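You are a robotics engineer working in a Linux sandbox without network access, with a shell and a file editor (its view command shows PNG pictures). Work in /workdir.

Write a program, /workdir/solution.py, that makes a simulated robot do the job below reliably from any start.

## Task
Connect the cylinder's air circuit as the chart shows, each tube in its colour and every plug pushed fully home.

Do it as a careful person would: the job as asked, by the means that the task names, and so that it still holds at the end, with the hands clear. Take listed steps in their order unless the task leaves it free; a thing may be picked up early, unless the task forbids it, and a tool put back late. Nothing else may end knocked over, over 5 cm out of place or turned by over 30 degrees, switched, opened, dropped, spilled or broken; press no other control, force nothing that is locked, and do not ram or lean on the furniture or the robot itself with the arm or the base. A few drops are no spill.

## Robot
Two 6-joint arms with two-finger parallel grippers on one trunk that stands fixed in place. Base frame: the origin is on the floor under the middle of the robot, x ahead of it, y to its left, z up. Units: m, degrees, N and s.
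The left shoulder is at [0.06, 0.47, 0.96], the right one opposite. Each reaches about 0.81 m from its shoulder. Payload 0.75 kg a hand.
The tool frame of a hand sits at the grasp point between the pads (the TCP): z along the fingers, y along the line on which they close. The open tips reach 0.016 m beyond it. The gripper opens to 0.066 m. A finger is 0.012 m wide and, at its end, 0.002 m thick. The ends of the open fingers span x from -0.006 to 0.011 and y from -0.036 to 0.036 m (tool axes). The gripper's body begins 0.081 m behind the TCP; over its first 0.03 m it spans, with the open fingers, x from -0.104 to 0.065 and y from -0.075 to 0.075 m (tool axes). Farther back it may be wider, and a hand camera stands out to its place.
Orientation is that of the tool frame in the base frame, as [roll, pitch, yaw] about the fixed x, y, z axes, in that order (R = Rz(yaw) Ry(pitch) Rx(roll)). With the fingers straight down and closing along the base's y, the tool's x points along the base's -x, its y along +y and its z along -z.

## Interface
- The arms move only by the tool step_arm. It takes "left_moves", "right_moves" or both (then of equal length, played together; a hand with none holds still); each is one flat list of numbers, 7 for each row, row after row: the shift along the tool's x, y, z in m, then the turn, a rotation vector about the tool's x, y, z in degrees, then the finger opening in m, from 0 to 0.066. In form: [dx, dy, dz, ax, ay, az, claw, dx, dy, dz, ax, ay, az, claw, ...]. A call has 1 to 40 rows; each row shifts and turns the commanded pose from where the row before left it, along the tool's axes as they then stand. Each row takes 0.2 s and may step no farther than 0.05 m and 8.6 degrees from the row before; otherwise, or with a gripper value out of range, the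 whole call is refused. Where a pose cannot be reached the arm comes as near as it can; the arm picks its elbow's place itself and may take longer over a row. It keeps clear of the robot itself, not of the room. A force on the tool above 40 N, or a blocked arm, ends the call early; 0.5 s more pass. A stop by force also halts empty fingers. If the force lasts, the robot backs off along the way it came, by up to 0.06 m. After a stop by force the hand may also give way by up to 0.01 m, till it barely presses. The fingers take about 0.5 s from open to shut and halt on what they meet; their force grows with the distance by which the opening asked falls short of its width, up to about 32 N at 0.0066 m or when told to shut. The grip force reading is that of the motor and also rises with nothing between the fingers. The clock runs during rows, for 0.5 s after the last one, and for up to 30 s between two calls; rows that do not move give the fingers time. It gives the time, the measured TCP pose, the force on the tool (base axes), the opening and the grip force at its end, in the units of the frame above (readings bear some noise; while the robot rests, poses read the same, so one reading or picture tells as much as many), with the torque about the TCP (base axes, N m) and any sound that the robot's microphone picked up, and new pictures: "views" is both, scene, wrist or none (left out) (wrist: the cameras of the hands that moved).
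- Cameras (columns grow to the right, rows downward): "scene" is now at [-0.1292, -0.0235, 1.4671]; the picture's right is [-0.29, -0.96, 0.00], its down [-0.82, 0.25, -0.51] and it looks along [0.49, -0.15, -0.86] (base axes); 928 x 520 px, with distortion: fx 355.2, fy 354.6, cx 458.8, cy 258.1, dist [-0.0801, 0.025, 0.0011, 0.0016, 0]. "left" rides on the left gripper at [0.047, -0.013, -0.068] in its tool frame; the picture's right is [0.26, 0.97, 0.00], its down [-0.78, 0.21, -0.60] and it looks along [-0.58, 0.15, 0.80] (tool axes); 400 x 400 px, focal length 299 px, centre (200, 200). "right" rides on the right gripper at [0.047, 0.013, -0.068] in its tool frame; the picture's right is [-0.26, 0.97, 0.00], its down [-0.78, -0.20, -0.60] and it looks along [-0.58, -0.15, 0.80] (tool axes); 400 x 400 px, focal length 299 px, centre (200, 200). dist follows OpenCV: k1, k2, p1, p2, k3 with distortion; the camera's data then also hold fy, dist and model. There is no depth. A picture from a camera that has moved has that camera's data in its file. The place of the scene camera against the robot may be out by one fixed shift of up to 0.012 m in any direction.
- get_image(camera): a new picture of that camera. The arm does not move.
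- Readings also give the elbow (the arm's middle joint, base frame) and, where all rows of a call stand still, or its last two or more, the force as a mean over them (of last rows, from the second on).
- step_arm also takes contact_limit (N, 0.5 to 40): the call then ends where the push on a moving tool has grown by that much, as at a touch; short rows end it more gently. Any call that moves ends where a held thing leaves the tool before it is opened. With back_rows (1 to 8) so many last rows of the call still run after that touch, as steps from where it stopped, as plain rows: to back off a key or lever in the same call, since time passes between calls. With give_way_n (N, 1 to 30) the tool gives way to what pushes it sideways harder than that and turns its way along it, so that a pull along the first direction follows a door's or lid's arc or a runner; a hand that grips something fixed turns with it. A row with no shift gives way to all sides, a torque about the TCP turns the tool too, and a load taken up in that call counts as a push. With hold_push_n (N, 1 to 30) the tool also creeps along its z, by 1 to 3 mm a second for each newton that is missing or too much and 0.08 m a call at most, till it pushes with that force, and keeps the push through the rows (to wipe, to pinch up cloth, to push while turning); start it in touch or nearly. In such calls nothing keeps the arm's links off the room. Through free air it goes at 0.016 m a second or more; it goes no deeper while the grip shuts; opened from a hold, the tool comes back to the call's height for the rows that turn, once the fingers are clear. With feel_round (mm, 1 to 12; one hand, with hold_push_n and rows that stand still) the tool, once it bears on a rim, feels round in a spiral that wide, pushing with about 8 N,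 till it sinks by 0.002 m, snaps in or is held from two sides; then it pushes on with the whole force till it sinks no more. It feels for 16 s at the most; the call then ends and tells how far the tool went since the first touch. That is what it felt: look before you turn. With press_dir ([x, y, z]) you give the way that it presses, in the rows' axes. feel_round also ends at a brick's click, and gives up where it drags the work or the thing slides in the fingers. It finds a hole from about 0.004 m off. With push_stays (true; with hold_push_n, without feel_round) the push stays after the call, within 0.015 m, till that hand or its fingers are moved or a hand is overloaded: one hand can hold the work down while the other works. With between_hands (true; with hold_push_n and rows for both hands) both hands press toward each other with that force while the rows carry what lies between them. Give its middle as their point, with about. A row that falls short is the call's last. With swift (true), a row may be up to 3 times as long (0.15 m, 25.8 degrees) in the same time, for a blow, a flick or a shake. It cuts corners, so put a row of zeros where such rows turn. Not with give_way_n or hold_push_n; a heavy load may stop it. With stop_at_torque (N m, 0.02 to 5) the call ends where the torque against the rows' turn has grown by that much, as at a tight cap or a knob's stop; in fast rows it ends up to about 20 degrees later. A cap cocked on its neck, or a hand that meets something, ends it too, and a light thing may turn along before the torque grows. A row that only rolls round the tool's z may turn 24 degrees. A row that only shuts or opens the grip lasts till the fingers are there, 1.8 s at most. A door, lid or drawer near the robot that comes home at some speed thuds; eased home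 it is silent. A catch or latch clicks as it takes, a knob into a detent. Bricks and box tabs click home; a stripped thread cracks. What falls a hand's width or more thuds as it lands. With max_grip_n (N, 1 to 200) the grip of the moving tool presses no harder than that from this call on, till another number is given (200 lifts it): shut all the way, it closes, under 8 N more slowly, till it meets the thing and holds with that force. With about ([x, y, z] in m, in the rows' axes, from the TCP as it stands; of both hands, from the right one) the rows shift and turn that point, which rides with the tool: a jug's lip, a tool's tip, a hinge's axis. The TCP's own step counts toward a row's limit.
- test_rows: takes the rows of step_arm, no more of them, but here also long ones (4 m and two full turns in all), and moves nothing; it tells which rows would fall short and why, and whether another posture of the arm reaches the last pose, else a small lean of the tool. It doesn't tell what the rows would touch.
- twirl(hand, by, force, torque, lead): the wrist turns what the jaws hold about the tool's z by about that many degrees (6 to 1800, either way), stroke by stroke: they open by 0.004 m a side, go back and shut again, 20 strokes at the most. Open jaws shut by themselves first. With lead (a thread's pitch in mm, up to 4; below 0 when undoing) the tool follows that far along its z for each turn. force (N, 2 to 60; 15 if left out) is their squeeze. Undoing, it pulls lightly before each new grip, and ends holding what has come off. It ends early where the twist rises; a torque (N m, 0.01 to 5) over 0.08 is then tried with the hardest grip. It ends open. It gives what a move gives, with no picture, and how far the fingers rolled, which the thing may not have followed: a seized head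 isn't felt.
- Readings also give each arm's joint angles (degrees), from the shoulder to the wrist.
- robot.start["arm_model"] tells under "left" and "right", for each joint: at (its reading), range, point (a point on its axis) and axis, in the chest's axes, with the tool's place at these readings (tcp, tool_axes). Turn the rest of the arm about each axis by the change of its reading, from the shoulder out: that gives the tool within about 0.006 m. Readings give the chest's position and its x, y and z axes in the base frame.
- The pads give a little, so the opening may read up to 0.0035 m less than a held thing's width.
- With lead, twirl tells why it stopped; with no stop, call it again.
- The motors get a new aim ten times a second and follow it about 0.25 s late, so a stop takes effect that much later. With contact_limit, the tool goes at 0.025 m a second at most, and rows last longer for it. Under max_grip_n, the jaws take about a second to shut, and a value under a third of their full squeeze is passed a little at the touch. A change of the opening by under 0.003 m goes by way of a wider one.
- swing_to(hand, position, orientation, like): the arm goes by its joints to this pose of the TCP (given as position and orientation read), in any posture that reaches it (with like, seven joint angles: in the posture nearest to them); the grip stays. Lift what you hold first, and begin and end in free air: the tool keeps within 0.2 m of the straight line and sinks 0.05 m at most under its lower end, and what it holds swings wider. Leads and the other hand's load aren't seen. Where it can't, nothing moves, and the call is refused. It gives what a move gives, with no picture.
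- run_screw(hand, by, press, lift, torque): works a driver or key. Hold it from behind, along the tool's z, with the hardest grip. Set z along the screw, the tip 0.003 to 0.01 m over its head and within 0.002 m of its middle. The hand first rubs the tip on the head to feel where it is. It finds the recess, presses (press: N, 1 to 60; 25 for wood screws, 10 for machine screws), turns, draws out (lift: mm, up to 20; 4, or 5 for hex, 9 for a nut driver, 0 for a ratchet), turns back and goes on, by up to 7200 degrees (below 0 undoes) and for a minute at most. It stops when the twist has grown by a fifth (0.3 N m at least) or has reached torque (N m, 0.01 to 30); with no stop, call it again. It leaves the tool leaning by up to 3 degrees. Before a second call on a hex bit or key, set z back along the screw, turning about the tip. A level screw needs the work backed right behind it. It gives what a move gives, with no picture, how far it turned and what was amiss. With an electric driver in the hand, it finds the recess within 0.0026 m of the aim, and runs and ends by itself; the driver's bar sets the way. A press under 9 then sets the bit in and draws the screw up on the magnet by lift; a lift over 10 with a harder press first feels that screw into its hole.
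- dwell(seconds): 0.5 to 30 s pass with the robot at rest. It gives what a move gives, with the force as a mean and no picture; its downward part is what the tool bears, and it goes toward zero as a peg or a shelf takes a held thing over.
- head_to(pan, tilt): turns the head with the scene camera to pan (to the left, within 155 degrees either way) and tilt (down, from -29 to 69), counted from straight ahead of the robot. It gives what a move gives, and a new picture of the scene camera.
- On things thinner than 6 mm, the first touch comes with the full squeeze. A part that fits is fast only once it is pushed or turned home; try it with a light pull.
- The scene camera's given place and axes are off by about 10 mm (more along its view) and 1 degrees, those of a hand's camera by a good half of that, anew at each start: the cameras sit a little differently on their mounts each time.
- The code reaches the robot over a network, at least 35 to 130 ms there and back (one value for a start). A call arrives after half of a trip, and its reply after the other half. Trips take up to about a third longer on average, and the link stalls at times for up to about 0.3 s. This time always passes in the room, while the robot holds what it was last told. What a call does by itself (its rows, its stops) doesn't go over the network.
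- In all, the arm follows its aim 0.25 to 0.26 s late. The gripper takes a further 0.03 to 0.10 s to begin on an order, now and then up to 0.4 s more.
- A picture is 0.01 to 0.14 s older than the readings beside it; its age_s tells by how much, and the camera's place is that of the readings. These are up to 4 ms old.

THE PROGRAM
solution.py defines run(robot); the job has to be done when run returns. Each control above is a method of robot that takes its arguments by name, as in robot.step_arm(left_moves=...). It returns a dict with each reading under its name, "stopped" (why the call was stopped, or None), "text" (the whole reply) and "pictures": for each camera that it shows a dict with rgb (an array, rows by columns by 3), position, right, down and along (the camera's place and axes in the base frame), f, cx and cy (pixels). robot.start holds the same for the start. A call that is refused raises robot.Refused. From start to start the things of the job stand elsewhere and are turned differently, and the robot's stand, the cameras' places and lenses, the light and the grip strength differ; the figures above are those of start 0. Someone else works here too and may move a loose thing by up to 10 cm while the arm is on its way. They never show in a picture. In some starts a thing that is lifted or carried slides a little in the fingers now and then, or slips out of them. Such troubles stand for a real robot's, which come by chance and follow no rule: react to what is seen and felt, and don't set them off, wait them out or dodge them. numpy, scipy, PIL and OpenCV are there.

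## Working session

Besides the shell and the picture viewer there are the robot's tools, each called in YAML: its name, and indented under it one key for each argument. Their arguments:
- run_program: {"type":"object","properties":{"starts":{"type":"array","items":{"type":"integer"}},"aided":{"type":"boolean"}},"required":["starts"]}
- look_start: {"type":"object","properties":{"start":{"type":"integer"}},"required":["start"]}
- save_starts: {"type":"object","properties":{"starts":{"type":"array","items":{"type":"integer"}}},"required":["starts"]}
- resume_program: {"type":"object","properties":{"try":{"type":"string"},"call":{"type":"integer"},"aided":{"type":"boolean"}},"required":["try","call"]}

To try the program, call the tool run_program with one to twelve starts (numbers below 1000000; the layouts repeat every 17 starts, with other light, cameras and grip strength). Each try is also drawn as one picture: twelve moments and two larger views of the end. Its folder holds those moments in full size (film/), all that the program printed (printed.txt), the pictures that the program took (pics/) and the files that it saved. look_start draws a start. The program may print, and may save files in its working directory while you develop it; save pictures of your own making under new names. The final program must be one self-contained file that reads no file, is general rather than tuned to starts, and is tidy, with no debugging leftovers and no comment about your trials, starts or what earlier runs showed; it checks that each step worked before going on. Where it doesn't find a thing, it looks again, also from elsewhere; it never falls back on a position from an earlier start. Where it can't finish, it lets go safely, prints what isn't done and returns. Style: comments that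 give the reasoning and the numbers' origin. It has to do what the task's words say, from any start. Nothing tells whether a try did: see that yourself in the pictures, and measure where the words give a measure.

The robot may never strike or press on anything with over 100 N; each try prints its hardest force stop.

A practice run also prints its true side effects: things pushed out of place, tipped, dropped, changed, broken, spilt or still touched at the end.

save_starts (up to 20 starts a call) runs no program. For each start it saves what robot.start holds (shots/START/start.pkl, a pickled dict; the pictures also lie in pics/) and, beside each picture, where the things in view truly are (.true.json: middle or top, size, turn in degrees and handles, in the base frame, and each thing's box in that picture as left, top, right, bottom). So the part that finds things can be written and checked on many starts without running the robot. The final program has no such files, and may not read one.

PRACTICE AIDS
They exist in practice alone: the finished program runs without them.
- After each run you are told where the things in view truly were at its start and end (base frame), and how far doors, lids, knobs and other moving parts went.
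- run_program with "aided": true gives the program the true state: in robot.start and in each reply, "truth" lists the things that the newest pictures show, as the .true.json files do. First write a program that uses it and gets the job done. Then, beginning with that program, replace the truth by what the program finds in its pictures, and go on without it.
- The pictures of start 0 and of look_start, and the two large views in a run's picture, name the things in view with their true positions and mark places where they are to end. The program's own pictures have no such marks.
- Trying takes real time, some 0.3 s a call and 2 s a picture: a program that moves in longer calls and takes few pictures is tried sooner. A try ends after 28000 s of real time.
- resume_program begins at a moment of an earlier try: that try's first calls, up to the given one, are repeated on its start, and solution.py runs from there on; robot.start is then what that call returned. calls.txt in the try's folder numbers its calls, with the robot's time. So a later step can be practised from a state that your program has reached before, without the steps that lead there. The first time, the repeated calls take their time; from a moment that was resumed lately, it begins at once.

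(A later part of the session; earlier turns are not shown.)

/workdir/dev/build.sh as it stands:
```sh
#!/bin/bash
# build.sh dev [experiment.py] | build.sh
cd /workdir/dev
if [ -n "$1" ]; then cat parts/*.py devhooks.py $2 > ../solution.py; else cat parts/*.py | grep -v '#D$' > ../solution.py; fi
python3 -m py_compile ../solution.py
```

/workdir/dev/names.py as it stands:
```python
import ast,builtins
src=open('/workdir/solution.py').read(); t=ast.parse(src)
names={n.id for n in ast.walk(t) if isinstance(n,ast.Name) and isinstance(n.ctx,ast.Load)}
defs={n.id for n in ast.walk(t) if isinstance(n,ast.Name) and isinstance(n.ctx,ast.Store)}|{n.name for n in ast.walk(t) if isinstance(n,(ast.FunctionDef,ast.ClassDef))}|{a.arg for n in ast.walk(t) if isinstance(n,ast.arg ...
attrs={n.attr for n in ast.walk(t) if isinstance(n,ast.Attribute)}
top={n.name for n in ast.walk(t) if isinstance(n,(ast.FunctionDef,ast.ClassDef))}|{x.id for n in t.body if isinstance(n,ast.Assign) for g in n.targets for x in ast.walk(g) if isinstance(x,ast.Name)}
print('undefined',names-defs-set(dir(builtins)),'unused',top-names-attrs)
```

```bash
cd /workdir/dev && cat parts/50_hand.py
```

```text
class Hand(Arm):
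    """An arm with its camera, and what it can do with a plug."""

    def __init__(self, robot, hand):
        super().__init__(robot, hand)
        self.outward = 1 if hand == "left" else -1
        given = View(robot.start["pictures"][hand])
        self.mount = (given.place - self.place) @ self.axes, self.axes.T @ given.axes
        # How far the camera truly sits from its given place, and the single estimates of that.
        self.shift, self.shifts = np.zeros(3), [camera_shift(given, self.place, self.axes, self.gap)]
        # How the board appears to this arm in its plugging posture: shifted by `offset`, turned by `tilt`.
        self.offset, self.tilt = np.zeros(3), np.eye(3)
        self.held, self.grasp = None, None

    def look(self, tilt=np.eye(3)):
        """A new view, with a known error of the hand's orientation taken out. Its camera also tells where the hand has settled."""
        picture = self.robot.get_image(camera=self.hand)["pictures"][self.hand]
        given = View(picture)
        self.axes = given.axes @ self.mount[1].T
        self.place = given.place - self.axes @ self.mount[0]
        self.joints = with_wrist_fixed(self.hand, self.joints, self.place)
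        if not self.held and len(self.shifts) < 12:
            # Something dark behind a fingertip spoils an estimate, so the one that most others agree with is taken.
            self.shifts.append(camera_shift(given, self.place, self.axes, self.gap))
            self.shift = min(self.shifts, key=lambda shift: np.minimum(np.linalg.norm(self.shifts - shift, axis=1), 0.002).sum())
            dbg('  shift', mm(self.shifts[-1]), mm(self.shift)) #D
        given.place = self.place + tilt.T @ (given.place + given.axes @ self.shift - self.place)
        given.axes = tilt.T @ given.axes
        return given

    def carry(self, bench, place, axes, height=0.0, step=0.04):
        """Up, across and down to a pose, crossing at `height` or as much higher as the hand needs to clear the bench."""
        def plan():
            goal = inverse(self.hand, place, axes, self.joints)
            if goal is None:
                return None
            for level in (height or min(self.place[2], place[2])) + np.arange(0, 0.25, 0.02):
                up = self.path_to(np.r_[self.place[:2], max(self.place[2], level)], self.joints, step=step)
                across = self.path_to(np.r_[place[:2], max(place[2], level)], goal, up[-1], step)
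                if min(bench.clearance(self.hand, *forward(self.hand, q)[:2], self.opening) for q in across[:-1] + up[-1:]) > 0.02:
                    break
            return up + across + self.path_to(place, goal, across[-1])

        return self.pursue(plan)

    def park(self, bench):
        """Out of the scene camera's way, and of the other arm's."""
        place, axes = np.array([0.3, 0.5 * self.outward, 1.1]), leaning(-30 * self.outward, 10)
        if np.linalg.norm(self.place - place) > 0.03:
            self.opening = 0.066 if self.place[2] > 0.9 else self.opening
            if bench:
                self.carry(bench, place, axes, 1.0, 0.048)
            self.opening = 0.066
            self.swing(inverse(self.hand, place, axes))
            self.send([self.aim])

    def study_fingers(self, openings):
        """Looks at the empty fingers at each of these openings, which puts them in front of different things. Gives the last view."""
        for opening in openings:
            self.opening = opening
            self.send([self.aim] * 2)
            view = self.look()
        return view

    def survey(self, bench):
        """Learns where this arm's readings put the board, from nearly the posture in which it plugs. True if it is seen."""
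        centre, most = bench.origin + [0.04, 0.04, 0], 3
        self.study_fingers((0.045, 0.025))
        for turn in (0, 15, -15):
            azimuth = bearing(centre - SHOULDER[self.hand]) + turn
            self.carry(bench, centre - heading(azimuth) * 0.17 + UP * 0.13, leaning(azimuth, 25))
            view = self.study_fingers((0.066,) if turn else (0.025, 0.045, 0.066))
            origin, tilt, count = refine_board(view, *fit_board(view, bench.origin, self.place, 0.012, 1.5)[:2], self.place)
            dbg('survey', self.hand, 'shift', mm(self.shift), mm(origin - bench.origin), deg(tilt), count) #D
            dbg_pic(view, 'survey', [self.place + tilt @ (origin + p - self.place) for p in PORTS.values()]) #D
            if count > most and np.linalg.norm(origin - bench.origin) < 0.05:
                self.offset, self.tilt, most = origin - bench.origin, tilt, count
            if most > 5:
                break
        return most > 3

    def look_over(self, bench, spot):
        """A view of the bench round a spot, in the board's frame, from this arm's side."""
        azimuth = bearing(spot - SHOULDER[self.hand])
        self.carry(bench, spot - heading(azimuth) * 0.16 + UP * 0.18, leaning(azimuth, 5))
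        view = self.look(self.tilt)
        view.place = view.place - self.offset
        return view

    def see_held(self, view, colour, tilt=np.eye(3)):
        """Finds the plug between the fingers anew, in the tool frame; it may have slid. False if none is there."""
        axes = tilt.T @ self.axes
        for shift, turn in ((0.002, 4), (0.006, 10)):
            middle, tip, match = fit_plug(view, colour, self.place + axes @ self.held.middle, axes @ self.held.tip, shift, turn)
            dbg('  held %.2f gap %.4f' % (match, self.gap), seat_text(Plug((middle - self.place) @ axes, tip @ axes))) #D
            if match > 0.3:
                self.held = Plug((middle - self.place) @ axes, tip @ axes)
                return True
        dbg_pic(view, 'notheld') #D
        return False

    def grip(self, colour, grasp, lift):
        """Shuts the fingers, lifts, and checks that they hold the plug. Lets go if they do not."""
        self.opening, self.grasp, self.held = 0.0, grasp, Plug(*seat(grasp.slant, grasp.flipped))
        self.send([self.aim])
        # Between the pads a sleeve reads 11.5 mm, a nut 13.5, a stem or tube about 5.
        holds = (0.003 if grasp.along else 0.0102) < self.gap < 0.0145
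        if holds and (not lift or self.follow([self.nearby(self.place + UP * lift)])) and (grasp.along or self.see_held(self.look(), colour)):
            return True
        dbg('  missed, gap', self.gap) #D
        self.let_go()
        return False

    def inspect(self, bench, colour, plug, grasp):
        """Looks at a lying plug from above its grasp; gives it as this hand sees it, or None."""
        place, axes = grasp_pose(plug, grasp._replace(along=0))
        self.opening = 0.05
        return find_near(self.look(), colour, bench, plug, 0.035, UP) if self.carry(bench, place + UP * 0.07, axes, 0.95) else None

    def pick(self, bench, colour, plug, grasp):
        """Takes up a plug that this hand has inspected. False, with the hand empty, if that fails."""
        def pose(grasp):
            # Following a tip that is raised by more than 5 degrees would bring the gripper's motor down on the table.
            return grasp_pose(Plug(plug.middle, unit(heading(bearing(plug.tip)) + UP * np.clip(plug.tip[2], -0.26, 0.09))), grasp)

        # The fingers are wider open for the close look, so as not to hide the sleeve.
        self.opening = 0.033
        place, axes = pose(grasp._replace(along=0))
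        plug = self.travel(place + UP * 0.022, axes) and find_near(self.look(), colour, bench, plug, 0.015, UP)
        if not plug:
            return False
        self.opening, place = grasp.opening, pose(grasp)[0]
        if grasp.opening < GRASP_OPENING:
            self.send([self.aim])
            self.settle(place + UP * 0.02, 0.001, 0.003)
        if self.settle(place + UP * 0.009, 0.001, 0.003):
            self.follow([self.nearby(place)], push=np.zeros(3))
            if self.place[2] > place[2] + 0.001 and self.force[2] < 8:
                self.follow([self.nearby(place)], push=-2 * UP)
        dbg('  down', mm(self.place - place), self.force) #D
        # Any higher, and the fingertips would not reach the plug's axis: they have landed on something.
        return self.place[2] < place[2] + 0.007 and not self.reply["stopped"] and self.grip(colour, grasp, 0.025)

    def take_upright(self, bench, colour, plug, azimuth, slant, stages):
        """Grips a plug that hangs or stands tip down. `stages` are distances to look from, each with how far off the plug may then be."""
        ahead = heading(azimuth)
        for stage, (short, within) in enumerate(stages):
            axes = leaning(azimuth, slant + np.degrees(np.arcsin(-plug.tip @ ahead)))
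            place = plug.middle - axes @ seat(slant)[0] + (UP * 0.3 - ahead) * short
            if not (self.travel(place, self.tilt @ axes, 0.015) if stage else self.carry(bench, place, self.tilt @ axes)):
                return False
            # A hanging plug may still swing, so it has to be seen twice in one place.
            for look in range(6):
                before, plug = plug, find_near(self.look(self.tilt), colour, bench, plug, max(within / (1 + look), 0.015), ahead)
                if not plug or plug.tip[2] > -0.7:
                    return False
                if look and np.linalg.norm(plug.middle - before.middle) < 0.002 + short / 20:
                    break
                self.wait(0.8)
        place = plug.middle - self.tilt.T @ self.axes @ seat(slant)[0]
        return self.settle(place, 0.001, 0.001) and self.grip(colour, Grasp(0, self.hand, slant), 0)

    def let_go(self):
        """Opens a little and draws the fingers back along themselves, then up."""
        self.opening, self.held = GRASP_OPENING, None
        self.send([self.aim])
        back = self.place - self.axes[:, 2] * 0.035 + UP * 0.01
        self.follow([self.nearby(back), self.nearby(back + UP * 0.04)])

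    def tip_place(self):
        return self.place + self.tilt.T @ self.axes @ (self.held.middle + self.held.tip * TIP)

    def slant(self):
        return np.degrees(np.arctan2(self.held.tip[0], self.held.tip[2]))

    def plugging_axes(self, azimuth, dip=0):
        """Tool axes with the held plug pointing down, or the hand dipped from that by some degrees."""
        return self.tilt @ leaning(azimuth, self.slant() - dip)

    def hang(self, bench, point):
        """Lifts the whole tube and brings its free plug to hang at this point."""
        place, azimuth = hanging_pose(self.hand, point)
        done = self.carry(bench, place, self.plugging_axes(azimuth), 1.15)
        self.wait(2)
        dbg_scene('hang') #D
        return done

    def take_over(self, bench, colour, giver):
        """Takes the free plug of the tube that the other hand holds, in mid-air, and then the whole tube."""
        # Both arms reach this point with ease, and it is above all that stands on the board.
        plug = Plug(np.array([0.33, 0, 0.88]), -UP)
        azimuth = bearing(plug.middle - SHOULDER[self.hand])
        ahead = heading(azimuth)
        if not (giver.hang(bench, plug.middle) and self.take_upright(bench, colour, plug, azimuth, 53, ((0.13, 0.12), (0.04, 0.03), (0, 0.02)))):
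            return False
        # The hands now change heights, so that the plug which is let go already hangs from its tube.
        if self.travel(np.r_[(self.place - ahead * 0.08)[:2], 1.17], self.axes):
            giver.travel(np.r_[giver.place[:2], 0.925], giver.axes)
        dbg_scene('seesaw') #D
        if self.gap < 0.003:
            self.let_go()
            return False
        giver.let_go()
        giver.park(bench)
        return True

    def lay_tail(self, bench, site, port):
        """Sets the tube's free plug down beyond a site, from where it then trails toward the port."""
        midway = np.r_[(0.45 * landing(site) + 0.55 * port)[:2], 0.96]
        axes = self.plugging_axes(bearing(midway - SHOULDER[self.hand]))
        return self.hang(bench, over_landing(site)) and self.travel(midway, axes, 0.015)

    def put_down(self, bench, anchor, ways):
        """Lays the held plug where it is well grasped in one of these ways, or else by this hand. It comes from behind, so that its tube trails."""
        grasp = Grasp(0, self.hand, self.grasp.slant, self.grasp.flipped)
        for wanted in (ways, ways_of(self.hand, CARRYING_WAYS)):
            _, site = laying_site(bench, resting_sites(bench, anchor, wanted), *grasp[1:4]) or (0, None)
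            if site and self.gap > 0.003:
                dbg('  put down', mm(site.middle - bench.origin)[:2], round(bearing(site.tip))) #D
                place, axes = grasp_pose(site, grasp)
                starts = [place - site.tip * back + UP * (0.07 + back / 2) for back in (0.1, 0.05, 0)]
                above = next((point for point in starts if within_reach(self.hand, point, axes) is not None), starts[-1])
                # A loose tube is lifted clear of the board; one that is plugged in would not reach so high.
                if self.carry(bench, above, axes, 0.88 if anchor else 1.1) and self.travel(place + UP * 0.02, axes):
                    self.follow([self.nearby(place + UP * 0.004)])
                    break
        self.let_go()

    def lookout(self, bench, name, azimuth, step, row):
        """Place of the held plug's tip, and dip of the hand, to see a port from a `step` off it (ahead, left, up).

        The tip keeps above whatever stands there. As far as the arm allows, the hand dips until the port is
        `row` pixels inside the picture.
        """
        point = bench.port(name) + rot_z(azimuth) @ step
        point[2] = max(point[2], bench.height(point, 0.012) + 0.006)
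        chosen = 0
        for dip in range(0, 19, 3):
            axes = self.tilt.T @ self.plugging_axes(azimuth, dip)
            place = point - axes @ (self.held.middle + self.held.tip * TIP)
            if within_reach(self.hand, place + self.offset, self.tilt @ axes) is None:
                break
            chosen, camera = dip, place + axes @ (self.mount[0] + self.mount[1] @ self.shift)
            _, down, along = (bench.port(name) - camera) @ axes @ self.mount[1]
            if down / along > (row - 200) / 299:
                break
        return point + self.offset, chosen

    def move_tip(self, azimuth, target, dip):
        """Brings the held plug's tip to a place close by, pointing straight down but for the hand's dip."""
        def plan():
            turn = np.cross(self.tilt.T @ self.axes @ self.held.tip, rot_z(azimuth) @ rot_y(dip) @ -UP)
            return [self.nearby(target - rot_about(turn) @ (self.tip_place() - self.place), turn)]

        return self.pursue(plan)

    def see_port(self, bench, colour, name, spread, depth, best):
        """Looks at the held plug and at the port, and corrects the board's offset by it. Gives the best match so far."""
        view, expected = self.look(self.tilt), bench.port(name) + self.offset
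        port, match = fit_port(view, expected, spread, depth, name) if self.see_held(view, colour, self.tilt) else (expected, 0)
        dbg('  port', name, '%.2f' % match, mm(port - bench.port(name) - self.offset), 'tip', mm(self.tip_place() - port), 'tilt', (mm(self.tilt.T @ self.axes @ self.held.tip)[:2] * 0.057).round(1)) #D
        dbg_pic(view, 'port' + name, [port + heading(a) * 0.0075 for a in range(0, 360, 30)], [self.tip_place()]) #D
        # Things that are no port match up to 0.2, a port in clear view 0.35 to 0.7.
        if match < 0.27:
            return best
        # A partly hidden port still shows its direction well, but not its distance.
        best, ray = max(best, match), unit(port - view.place)
        self.offset = port - bench.port(name) - ray * (ray @ (port - expected)) * (1 - ((match - 0.2) / (best - 0.2)) ** 2)
        return best

    def holds_well(self):
        """Whether the plug still sits between the fingers so that it can be plugged in."""
        return self.gap > 0.008 and self.slant() < 74 and abs(self.held.tip[1]) < 0.14

    def insert(self, bench, colour, name):
        """Pushes the held plug into a port and lets go, which makes the port plugged or doubtful. Else it keeps the plug."""
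        azimuth, best = approach(bench, self.hand, name, max(self.grasp.slant, self.slant() - 5)), 0
        # From right above, the port lies on the picture's border. So it is measured from behind and beside, where
        # it shows whole next to the plug. A tube may hang in the way, so each attempt looks from another place
        # (behind, aside, above) and settles for a poorer match.
        for behind, aside, above, least in ((0.035, 0.013, 0.018, 0.38), (0.045, -0.016, 0.026, 0.33), (0.03, 0.022, 0.014, 0.3), (0.05, 0, 0.03, 0.27)):
            if azimuth is None or not self.holds_well():
                return
            point, dip = self.lookout(bench, name, azimuth, [-behind, aside * self.outward, above], 50)
            axes = self.plugging_axes(azimuth, dip)
            if not self.carry(bench, point - self.tilt.T @ axes @ (self.held.middle + self.held.tip * TIP), axes, 0.86):
                return
            # From the survey's posture to this one, the arm's error may have changed by 20 mm.
            best = self.see_port(bench, colour, name, *((0.004, 0.006) if best else (0.013, 0.01)), best)
            if not (best and self.holds_well() and self.move_tip(azimuth, *self.lookout(bench, name, azimuth, [-0.018, aside * self.outward, 0.007], 32))):
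                continue
            best = self.see_port(bench, colour, name, 0.002, 0.004, best)
            if best >= least and self.move_tip(azimuth, bench.port(name) + self.offset + UP * 0.006, 0):
                self.see_port(bench, colour, name, 0.0015, 0.0002, best)
                stays = self.find_bore(bench.port(name) + self.offset) and self.push_home()
                if stays or self.gap < 0.003:
                    (bench.plugged if self.snapped else bench.doubtful).add(name)
                    self.let_go()
                    return

    def find_bore(self, port):
        """From just above a port, lowers the held plug's stem into its bore. False, with the hand raised again, if it is missed."""
        lever, self.snapped = self.tip_place() - self.place, False
        self.settle(port + UP * 0.004 - lever)
        dbg('  settled', mm(self.tip_place() - port)) #D
        self.follow([self.nearby(port - UP * 0.006 - lever)], push=np.zeros(3))
        dbg('  touch', mm(self.tip_place() - port), self.force) #D
        rim = max(self.tip_place()[2] - port[2], -0.001)
        if self.tip_place()[2] > port[2] - 0.004:
            self.feel_round()
            dbg('  felt', mm(self.tip_place() - port), self.force, (self.reply['stopped'] or '')[28:60]) #D
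        # In the bore, the tip reads within 1 mm to the side and, as the arm yields, 2.5 +- 2 mm ahead. What
        # sinks three or four times as far out has slid down beside the port.
        ahead, aside, height = (self.tip_place() - port) @ rot_z(bearing(self.axes[:, 2]))
        if self.snapped or height < rim - 0.003 and abs(ahead - 0.0025) < 0.007 and abs(aside) < 0.005:
            return True
        return not self.draw_up()

    def draw_up(self):
        """Pulls the held plug up, rocking it, until it is clear of a bore. False if it stays fast."""
        lever, low = self.tip_place() - self.place, self.place[2]
        for force in (3, 6, 9, 12):
            self.bear(-force, lever, 6)
            dbg('  pull', force, mm(self.place[2] - low), (self.force @ rot_z(bearing(self.axes[:, 2]))).round(1)) #D
            if self.place[2] > low + 0.012:
                self.resume()
                self.follow([self.nearby(np.r_[self.place[:2], low + 0.045])])
                if not self.command_known:
                    self.swing(self.wanted)
                return True
        return False

    def push_home(self):
        """Pushes the held plug, which stands in a bore, until it snaps. If it does not, draws it out. True if it stays in."""
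        lever = self.tip_place() - self.place
        z0 = self.place.copy() #D

        def push(*steps):
            for force, sway in steps:
                if not self.snapped:
                    self.bear(force, lever, sway)
                    dbg('  bear', force, sway, mm((self.place - z0) @ rot_z(bearing(self.axes[:, 2]))), (self.force @ rot_z(bearing(self.axes[:, 2]))).round(1)) #D

        # The latch takes about 10 N. A plug that needs more is bound by a side force, which swaying frees.
        push((9, 0), (12, 0), (12, 9), (15, 9), (18, 9))
        if not self.snapped and self.draw_up():
            return False
        push((12, 9), (17, 9), (22, 6))
        self.bear(0, lever)
        self.resume()
        return True

    def push_again(self, bench, colour, name, slant):
        """Grips a doubtful plug where it stands. If it now snaps, or again cannot be drawn out, it is home."""
        plug = Plug(bench.port(name) + self.offset + UP * (TIP - STEM + 0.002), -UP)
        self.opening, self.snapped = GRASP_OPENING, False
        if self.take_upright(bench, colour, plug, approach(bench, self.hand, name, slant), slant, ((0.035, 0.02), (0.01, 0.012))):
            if self.push_home():
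                bench.plugged.add(name)
                self.let_go()
            else:
                self.insert(bench, colour, name)
```

```bash
cd /workdir/dev && cat parts/60_job.py devhooks.py
```

```text
Move = namedtuple("Move", "cost kind plug grasp ways route")


class Job:
    def __init__(self, robot):
        self.robot = robot
        self.hands = {side: Hand(robot, side) for side in SHOULDER}
        self.bench, self.scene_shift, self.scene_turn = None, np.zeros(3), np.eye(3)
        # The moves made so far, the plugs as the hands' cameras saw them, the places where those saw
        # none, and for each colour where its plugs lay before the present tube was taken up.
        self.tried, self.inspected, self.absent, self.lay_before = [], [], [], {}

    def park(self):
        for hand in self.hands.values():
            hand.park(self.bench)

    def scene(self):
        """A view of the whole bench. The chart stands loose, so it is found anew each time."""
        self.park()
        view = View(self.robot.get_image(camera="scene")["pictures"]["scene"], self.scene_shift, self.scene_turn)
        match, *chart = find_chart(view, self.bench.origin)
        dbg('chart %.2f' % match, mm(chart[0] - self.bench.origin), chart[1], *['%s %.2f' % (n + '*' * (n in self.bench.plugged), stands_in(view, self.bench, n)) for n in PORTS]) #D
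        if match > 0.2:
            self.bench.chart, self.bench.chart_yaw = chart
        return view

    def views(self):
        """The scene camera's view and then, for as long as more are asked for, the hands' views from either side."""
        yield self.scene()
        for hand in self.hands.values():
            for aside in (0.05, 0.28):
                yield hand.look_over(self.bench, self.bench.origin + [0.05, 0.04 + aside * hand.outward, 0])
            hand.park(self.bench)

    def survey(self):
        """Finds board and chart, and brings the three cameras into agreement about them. True if that worked."""
        self.park()
        for pan, tilt in ((0, 48), (8, 42), (-8, 54)):
            view = View(self.robot.head_to(pan=pan, tilt=tilt)["pictures"]["scene"])
            origin = find_marked(view, BOARD_MARKS, (0.25, 0.65), (-0.35, 0.3), PORT_TOP, [0])[1]
            origin, turn, match = fit_board(view, origin, view.place, 0.008, 0.8)
            if match > 0.5:
                break
        else:
            return False
        given = view.axes
        view.axes, view.place = turn.T @ given, view.place + UP * (PORT_TOP - origin[2])
        shift, origin[2] = UP * (PORT_TOP - origin[2]), PORT_TOP
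        chart, yaw = find_chart(view, origin)[1:]
        self.bench = Bench(origin, chart, yaw)
        for hand in self.hands.values():
            if not hand.survey(self.bench):
                return False
            hand.park(self.bench)
        # The two arms together know better where the board is than the scene camera does.
        error = np.mean([hand.offset for hand in self.hands.values()], 0) * [1, 1, 0]
        self.bench = Bench(origin + error, chart + error, yaw)
        for hand in self.hands.values():
            hand.offset -= error
        self.scene_shift, self.scene_turn = (shift + error) @ given, given.T @ view.axes
        dbg('bench', self.bench.origin.round(3), 'scene error', mm(error), [mm(h.offset) for h in self.hands.values()]) #D
        return True

    def loose_plugs(self, view, colour, anchor):
        """What may be lying plugs of a colour, as (doubt, plug); with an `anchor`, of the tube that is plugged in there.

        Doubts count like the costs of moves. Loops of tube over the board can match nearly as well as a plug.
        """
        bench, found = self.bench, []
        for match, plug in find_lying(view, colour, bench):
            if match > 0.45 and len(found) < 6 and np.all(np.abs(plug.middle - bench.origin - [0.03, 0.04, 0])[:2] < [0.29, 0.55]):
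                doubt = 30 * max(0.64 - match, 0) + 5 * (bench.height(plug.middle) > TABLE)
                doubt += 10 * sum(np.linalg.norm(plug.middle - place) < 0.012 for place in self.absent)
                tip = next((seen.tip for seen in reversed(self.inspected) if lie_alike(seen, plug)), plug.tip)
                found += [(doubt, Plug(plug.middle, tip))] * int(doubt < 25)
        dbg_pic(view, 'scene_' + colour, [p.middle + p.tip * d for c, p in found for d in (0, 0.02) if c < 4], [p.middle for c, p in found if c >= 4]) #D
        if not anchor:
            self.lay_before[colour] = [plug for _, plug in found]
            return found
        found = [(doubt, plug) for doubt, plug in found if np.linalg.norm(plug.middle - bench.port(anchor)) < TETHER + 0.06]
        if sum(c == colour and name not in bench.plugged for name, c in PORT_COLOUR.items()) > 1:
            # Another tube of this colour is still loose. Its plugs lie as they lay, and no line of colour leads to them.
            found = [(doubt, plug) for doubt, plug in found if not any(lie_alike(plug, old) for old in self.lay_before.get(colour, ()))]
            gaps = gaps_along_tube(view, colour, bench.port(anchor) + UP * 0.02, [plug.middle - plug.tip * 0.01 for _, plug in found])
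            found = [(doubt + 2 * gap, plug) for gap, (doubt, plug) in zip(gaps, found)]
        return found

    def moves(self, plugs, ports, anchor):
        """All that can be done next with one of these plugs: plug it in, hand its tube over, or lay it where it is better grasped."""
        bench, found = self.bench, []
        lifts = [(doubt, plug, way, best_grasp(bench, plug, [way], tight=True)) for (doubt, plug), way in product(plugs, CARRYING_WAYS)]
        for route in routes(bench, ports):
            other = "left" if route.hand == "right" else "right"
            kinds = [("plug in", 0, route.ways)] + [("hand over", 5, ways_of(other, LIFTING_WAYS))] * (not anchor)
            for (doubt, plug), (kind, cost, ways) in product(plugs, kinds):
                if grasp := best_grasp(bench, plug, ways):
                    found.append(Move(doubt + route.cost + cost + grasp.cost, kind, plug, grasp, ways, route))
            sites = resting_sites(bench, anchor, route.ways)
            laying = {way: laying_site(bench, sites, *way[1:]) for way in CARRYING_WAYS}
            found += [Move(doubt + route.cost + 9 + laying[way][0] + grasp.cost, "lay down", plug, grasp, [way], route)
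                      for doubt, plug, way, grasp in lifts if grasp and laying[way]]
        return found

    def setback(self, move):
        """What was tried before, and so has not brought this plug home, gives way to something else; most of all at the same place."""
        return sum(1 + 4 * lie_alike(old.plug, move.plug) for old in self.tried
                   if (old.kind, old.grasp.hand, old.route.port) == (move.kind, move.grasp.hand, move.route.port))

    def make(self, move, colour):
        """Carries out a move as far as it goes well."""
        bench, route = self.bench, move.route
        picker, hand = self.hands[move.grasp.hand], self.hands[route.hand]
        seen = picker.inspect(bench, colour, move.plug, move.grasp)
        if not seen:
            self.absent.append(move.plug.middle)
            return
        # The scene camera tells best how far the plug lies from the board, the hand's camera how it is turned.
        self.inspected.append(Plug(move.plug.middle, heading(bearing(seen.tip))))
        grasp = best_grasp(bench, self.inspected[-1], ways_of(picker.hand, move.ways), tight=move.kind == "lay down")
        grasp = grasp or (move.grasp if angle_between(self.inspected[-1].tip, move.plug.tip) < 5 else None)
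        dbg('  grasp', grasp and tuple(grasp[1:])) #D
        if not grasp:
            return
        if not picker.pick(bench, colour, seen, grasp):
            bench.missed.append((self.inspected[-1], grasp))
            return
        if move.kind == "lay down":
            return
        if move.kind == "hand over" and not hand.take_over(bench, colour, picker):
            return
        if not route.site or hand.lay_tail(bench, route.site, bench.port(route.port)):
            hand.insert(bench, colour, route.port)

    def empty_hands(self, ports, ways):
        """Lays a plug that is still held where it is well grasped in one of these ways."""
        anchor = next((name for name in ports if name in self.bench.plugged), None)
        for hand in self.hands.values():
            if hand.held:
                hand.put_down(self.bench, anchor, ways)

    def advance(self, colour, ports):
        """One step toward connecting a tube. It begins and ends with empty hands."""
        bench = self.bench
        anchor = next((name for name in ports if name in bench.plugged), None)
        for name in bench.doubtful & set(ports):
            bench.doubtful.discard(name)
            bench.plugged.discard(name)
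            ways = plugging_ways(bench, name)
            dbg('RECHECK', name, ways[:1]) #D
            if ways:
                _, side, slant, _ = min(ways, key=lambda way: way[0] + 10 * np.linalg.norm(bench.port(name) - SHOULDER[way[1]]))
                self.park()
                self.hands[side].push_again(bench, colour, name, slant)
                self.empty_hands(ports, ways)
            return
        for view in self.views():
            plugs = self.loose_plugs(view, colour, anchor)
            dbg('scene', colour, *['%.1f (%d,%d) %d;' % (c, *mm(p.middle - bench.origin)[:2], bearing(p.tip)) for c, p in plugs]) #D
            move = min(self.moves(plugs, ports, anchor), key=lambda move: move.cost + self.setback(move), default=None)
            if move:
                dbg('MOVE', colour, move.kind, move.route.hand, move.route.port, '%.1f' % move.cost, tuple(move.grasp[1:]), mm(move.plug.middle - bench.origin), move.route.site and (mm(move.route.site.middle - bench.origin)[:2], round(bearing(move.route.site.tip)))) #D
                self.tried.append(move)
                self.park()
                self.make(move, colour)
                self.empty_hands(ports, move.route.ways)
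                return
        view = self.scene()
        bench.doubtful |= {name for name in ports if name not in bench.plugged and stands_in(view, bench, name) > 0.68}

    def check_pops(self, ports):
        """After a pop, doubts the plugs that no longer show in their ports, or else those of the tube that was handled."""
        if any(hand.popped for hand in self.hands.values()):
            bench, view = self.bench, self.scene()
            bench.doubtful |= {name for name in bench.plugged if stands_in(view, bench, name) < 0.68} or bench.plugged & set(ports)
            for hand in self.hands.values():
                hand.popped = False

    def unfinished(self):
        return [tube for tube in CIRCUIT if not set(tube[1:]) <= self.bench.plugged - self.bench.doubtful]

    def connect_all(self):
        """Works on the first tube that is not done. A tube takes two steps if all goes well, and is given up after 20."""
        steps = dict.fromkeys(CIRCUIT, 0)
        while tube := next((tube for tube in self.unfinished() if steps[tube] < 20), None):
            steps[tube] += 1
            try:
                self.advance(tube[0], tube[1:])
                self.check_pops(tube[1:])
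            except Exception as error:
                import traceback; dbg('!! EXC', traceback.format_exc()) #D
                print("A step broke off:", error)
                self.withdraw()

    def withdraw(self):
        for hand in self.hands.values():
            if hand.held:
                hand.let_go()
        self.park()


def run(robot):
    job = Job(robot)
    if not any(job.survey() for _ in range(2)):
        job.withdraw()
        print("Not done: the board was not found, so no tube is connected.")
        return
    job.connect_all()
    job.withdraw()
    for colour, *ports in job.unfinished():
        print(f"Not done: the {colour} tube between {ports[0]} and {ports[1]}.")

# ---- development only ----
import pickle, time, os
LOG=[]
def near(r,name,p):
    c=[t for t in r.get('truth',[]) if t['name']==name]
    return min(c,key=lambda t:np.linalg.norm(np.array(t['centre'])-p)) if c else None
def plugs(r,col): return [(t['centre'],t.get('yaw'),t.get('tilt')) for t in r.get('truth',[]) if t['name']==col+' tube plug']
def said(r): return [l for l in r['text'].split('\n') if not l.startswith(('left','right','chest','head','t:'))]
def mm(v): return (np.asarray(v)*1000).round(1)
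class Spy:
    """logs every call"""
    def __init__(s,robot): s._r=robot; s.start=robot.start; s.Refused=robot.Refused; s.n=0; s.log=[]
    def __getattr__(s,name):
        f=getattr(s._r,name)
        def g(**kw):
            r=f(**kw); s.n+=1
            s.log.append((s.n,name,kw,{k:v for k,v in r.items() if k!='pictures'}))
            if r.get('stopped') and 'it sank' not in r['stopped']: dbg('!!',name,'t',r.get('t'),'stopped:',r['stopped'],[ (r[h+'_position'],r[h+'_force'],r[h+'_joint angles']) for h in ('left','right') if h+'_moves' in kw])
            for l in r['text'].split('\n'):
                if l.startswith('heard') or 'out of reach' in l: dbg('  ',l)
            return r
        return g
    def dump(s): pickle.dump(s.log,open('log.pkl','wb'))
M14S=[(.481,-.074),(.478,-.057),(.442,-.009),(.425,.069),(.469,.039),(.39,-.018),(.388,-.09),(.378,-.085),(.37,-.005),(.37,-.084),(.46,-.005),(.424,.052),(.378,-.067),(.487,-.106),(.436,-.082),(.363,-.129),(.382,.077)]
def start_no(): return int(os.getcwd().split('start')[-1].split('_')[0])
PICS=[]
def snap(robot,cam,tag,A=None):
    r=robot.get_image(camera=cam); p=r['pictures'][cam]
    PICS.append(dict(tag=tag,cam=cam,pic=p,truth=r.get('truth'),place=None if A is None else A.place,axes=None if A is None else A.axes,gap=None if A is None else A.gap)); return r
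def dump_pics():
    for p in PICS:
        if 'rgb' in p['pic']: p['pic']=dict(p['pic']); p['pic']['png']=cv2.imencode('.png',p['pic'].pop('rgb'))[1]
    pickle.dump(PICS,open('pics.pkl','wb'))
ROBOT=None; _LOGF=None
def dbg(*a):
    global _LOGF
    if _LOGF is None: _LOGF=open('dbg.txt','w')
    print('%3d'%ROBOT.n,*a,file=_LOGF,flush=True)
def deg(R): return np.degrees(cv2.Rodrigues(R)[0].ravel()).round(1)
def seat_text(p):
    m,t=p; below=np.array([-abs(t[2])*np.sign(t[0])*np.sign(t[2]),0,abs(t[0])])
    return 'ahead %.1f deep %.1f y %.1f slant %.0f side %.0f'%(1000*(m@t-(FINGERTIP@t).max()),1000*((FINGERTIP@below).max()-m@below),m[1]*1000,np.degrees(np.arctan2(t[0],t[2])),np.degrees(t[1]))
def dbg_pic(view,tag,a=(),b=()):
    im=np.ascontiguousarray(np.clip(view.rgb,0,255).astype(np.uint8)[...,::-1])
    for pts,col in((a,(0,255,0)),(b,(255,0,255))):
        for u in view.project(np.array(pts).reshape(-1,3)):
            if np.all(np.abs(u)<5000): cv2.circle(im,tuple(np.round(u*8).astype(int)),10,col,-1,cv2.LINE_AA,3)
    cv2.imwrite('d%03d_%s.jpg'%(ROBOT.n,tag),im,[1,92])
def dbg_scene(tag):
    if DBG_SCENES: dbg_pic(View(ROBOT.get_image(camera='scene')['pictures']['scene']),tag)
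def dbg_seated(h,bench,colour,name):
    if DBG_SCENES:
        v=h.look(h.tilt); h.see_held(v,colour,h.tilt); dbg('  seated tip',mm(h.tip_place()-bench.port(name)-h.offset)); dbg_pic(v,'seated'+name,[h.tip_place()],[bench.port(name)+h.offset])
def dbg_touch(h,bench,colour,name):
    if DBG_SCENES:
        v=h.look(h.tilt); h.see_held(v,colour,h.tilt); p,m=fit_port(v,bench.port(name)+h.offset,0.002,0.003); t=h.tip_place()
        ray=p-v.place; q=v.place+ray*(t[2]-v.place[2])/ray[2]
        dbg('  at touch: port %.2f'%m,mm(p-bench.port(name)-h.offset),'tip-port',mm(t-p),'tip-port on plane',mm(t-q)); dbg_pic(v,'touch'+name,[p+heading(a)*0.0075 for a in range(0,360,30)],[t])
DBG_SCENES=False
_run=run
def run(robot):
    global ROBOT
    ROBOT=Spy(robot)
    try: MAIN(ROBOT)
    finally: ROBOT.dump()
MAIN=_run
```

```bash
cd /workdir/dev && ./build.sh dev && python3 names.py
```

```text
undefined set() unused {'start_no', 'dump_pics', '__getattr__', 'dbg_seated', 'said', 'LOG', 'dbg_touch', 'snap', 'M14S'}
```

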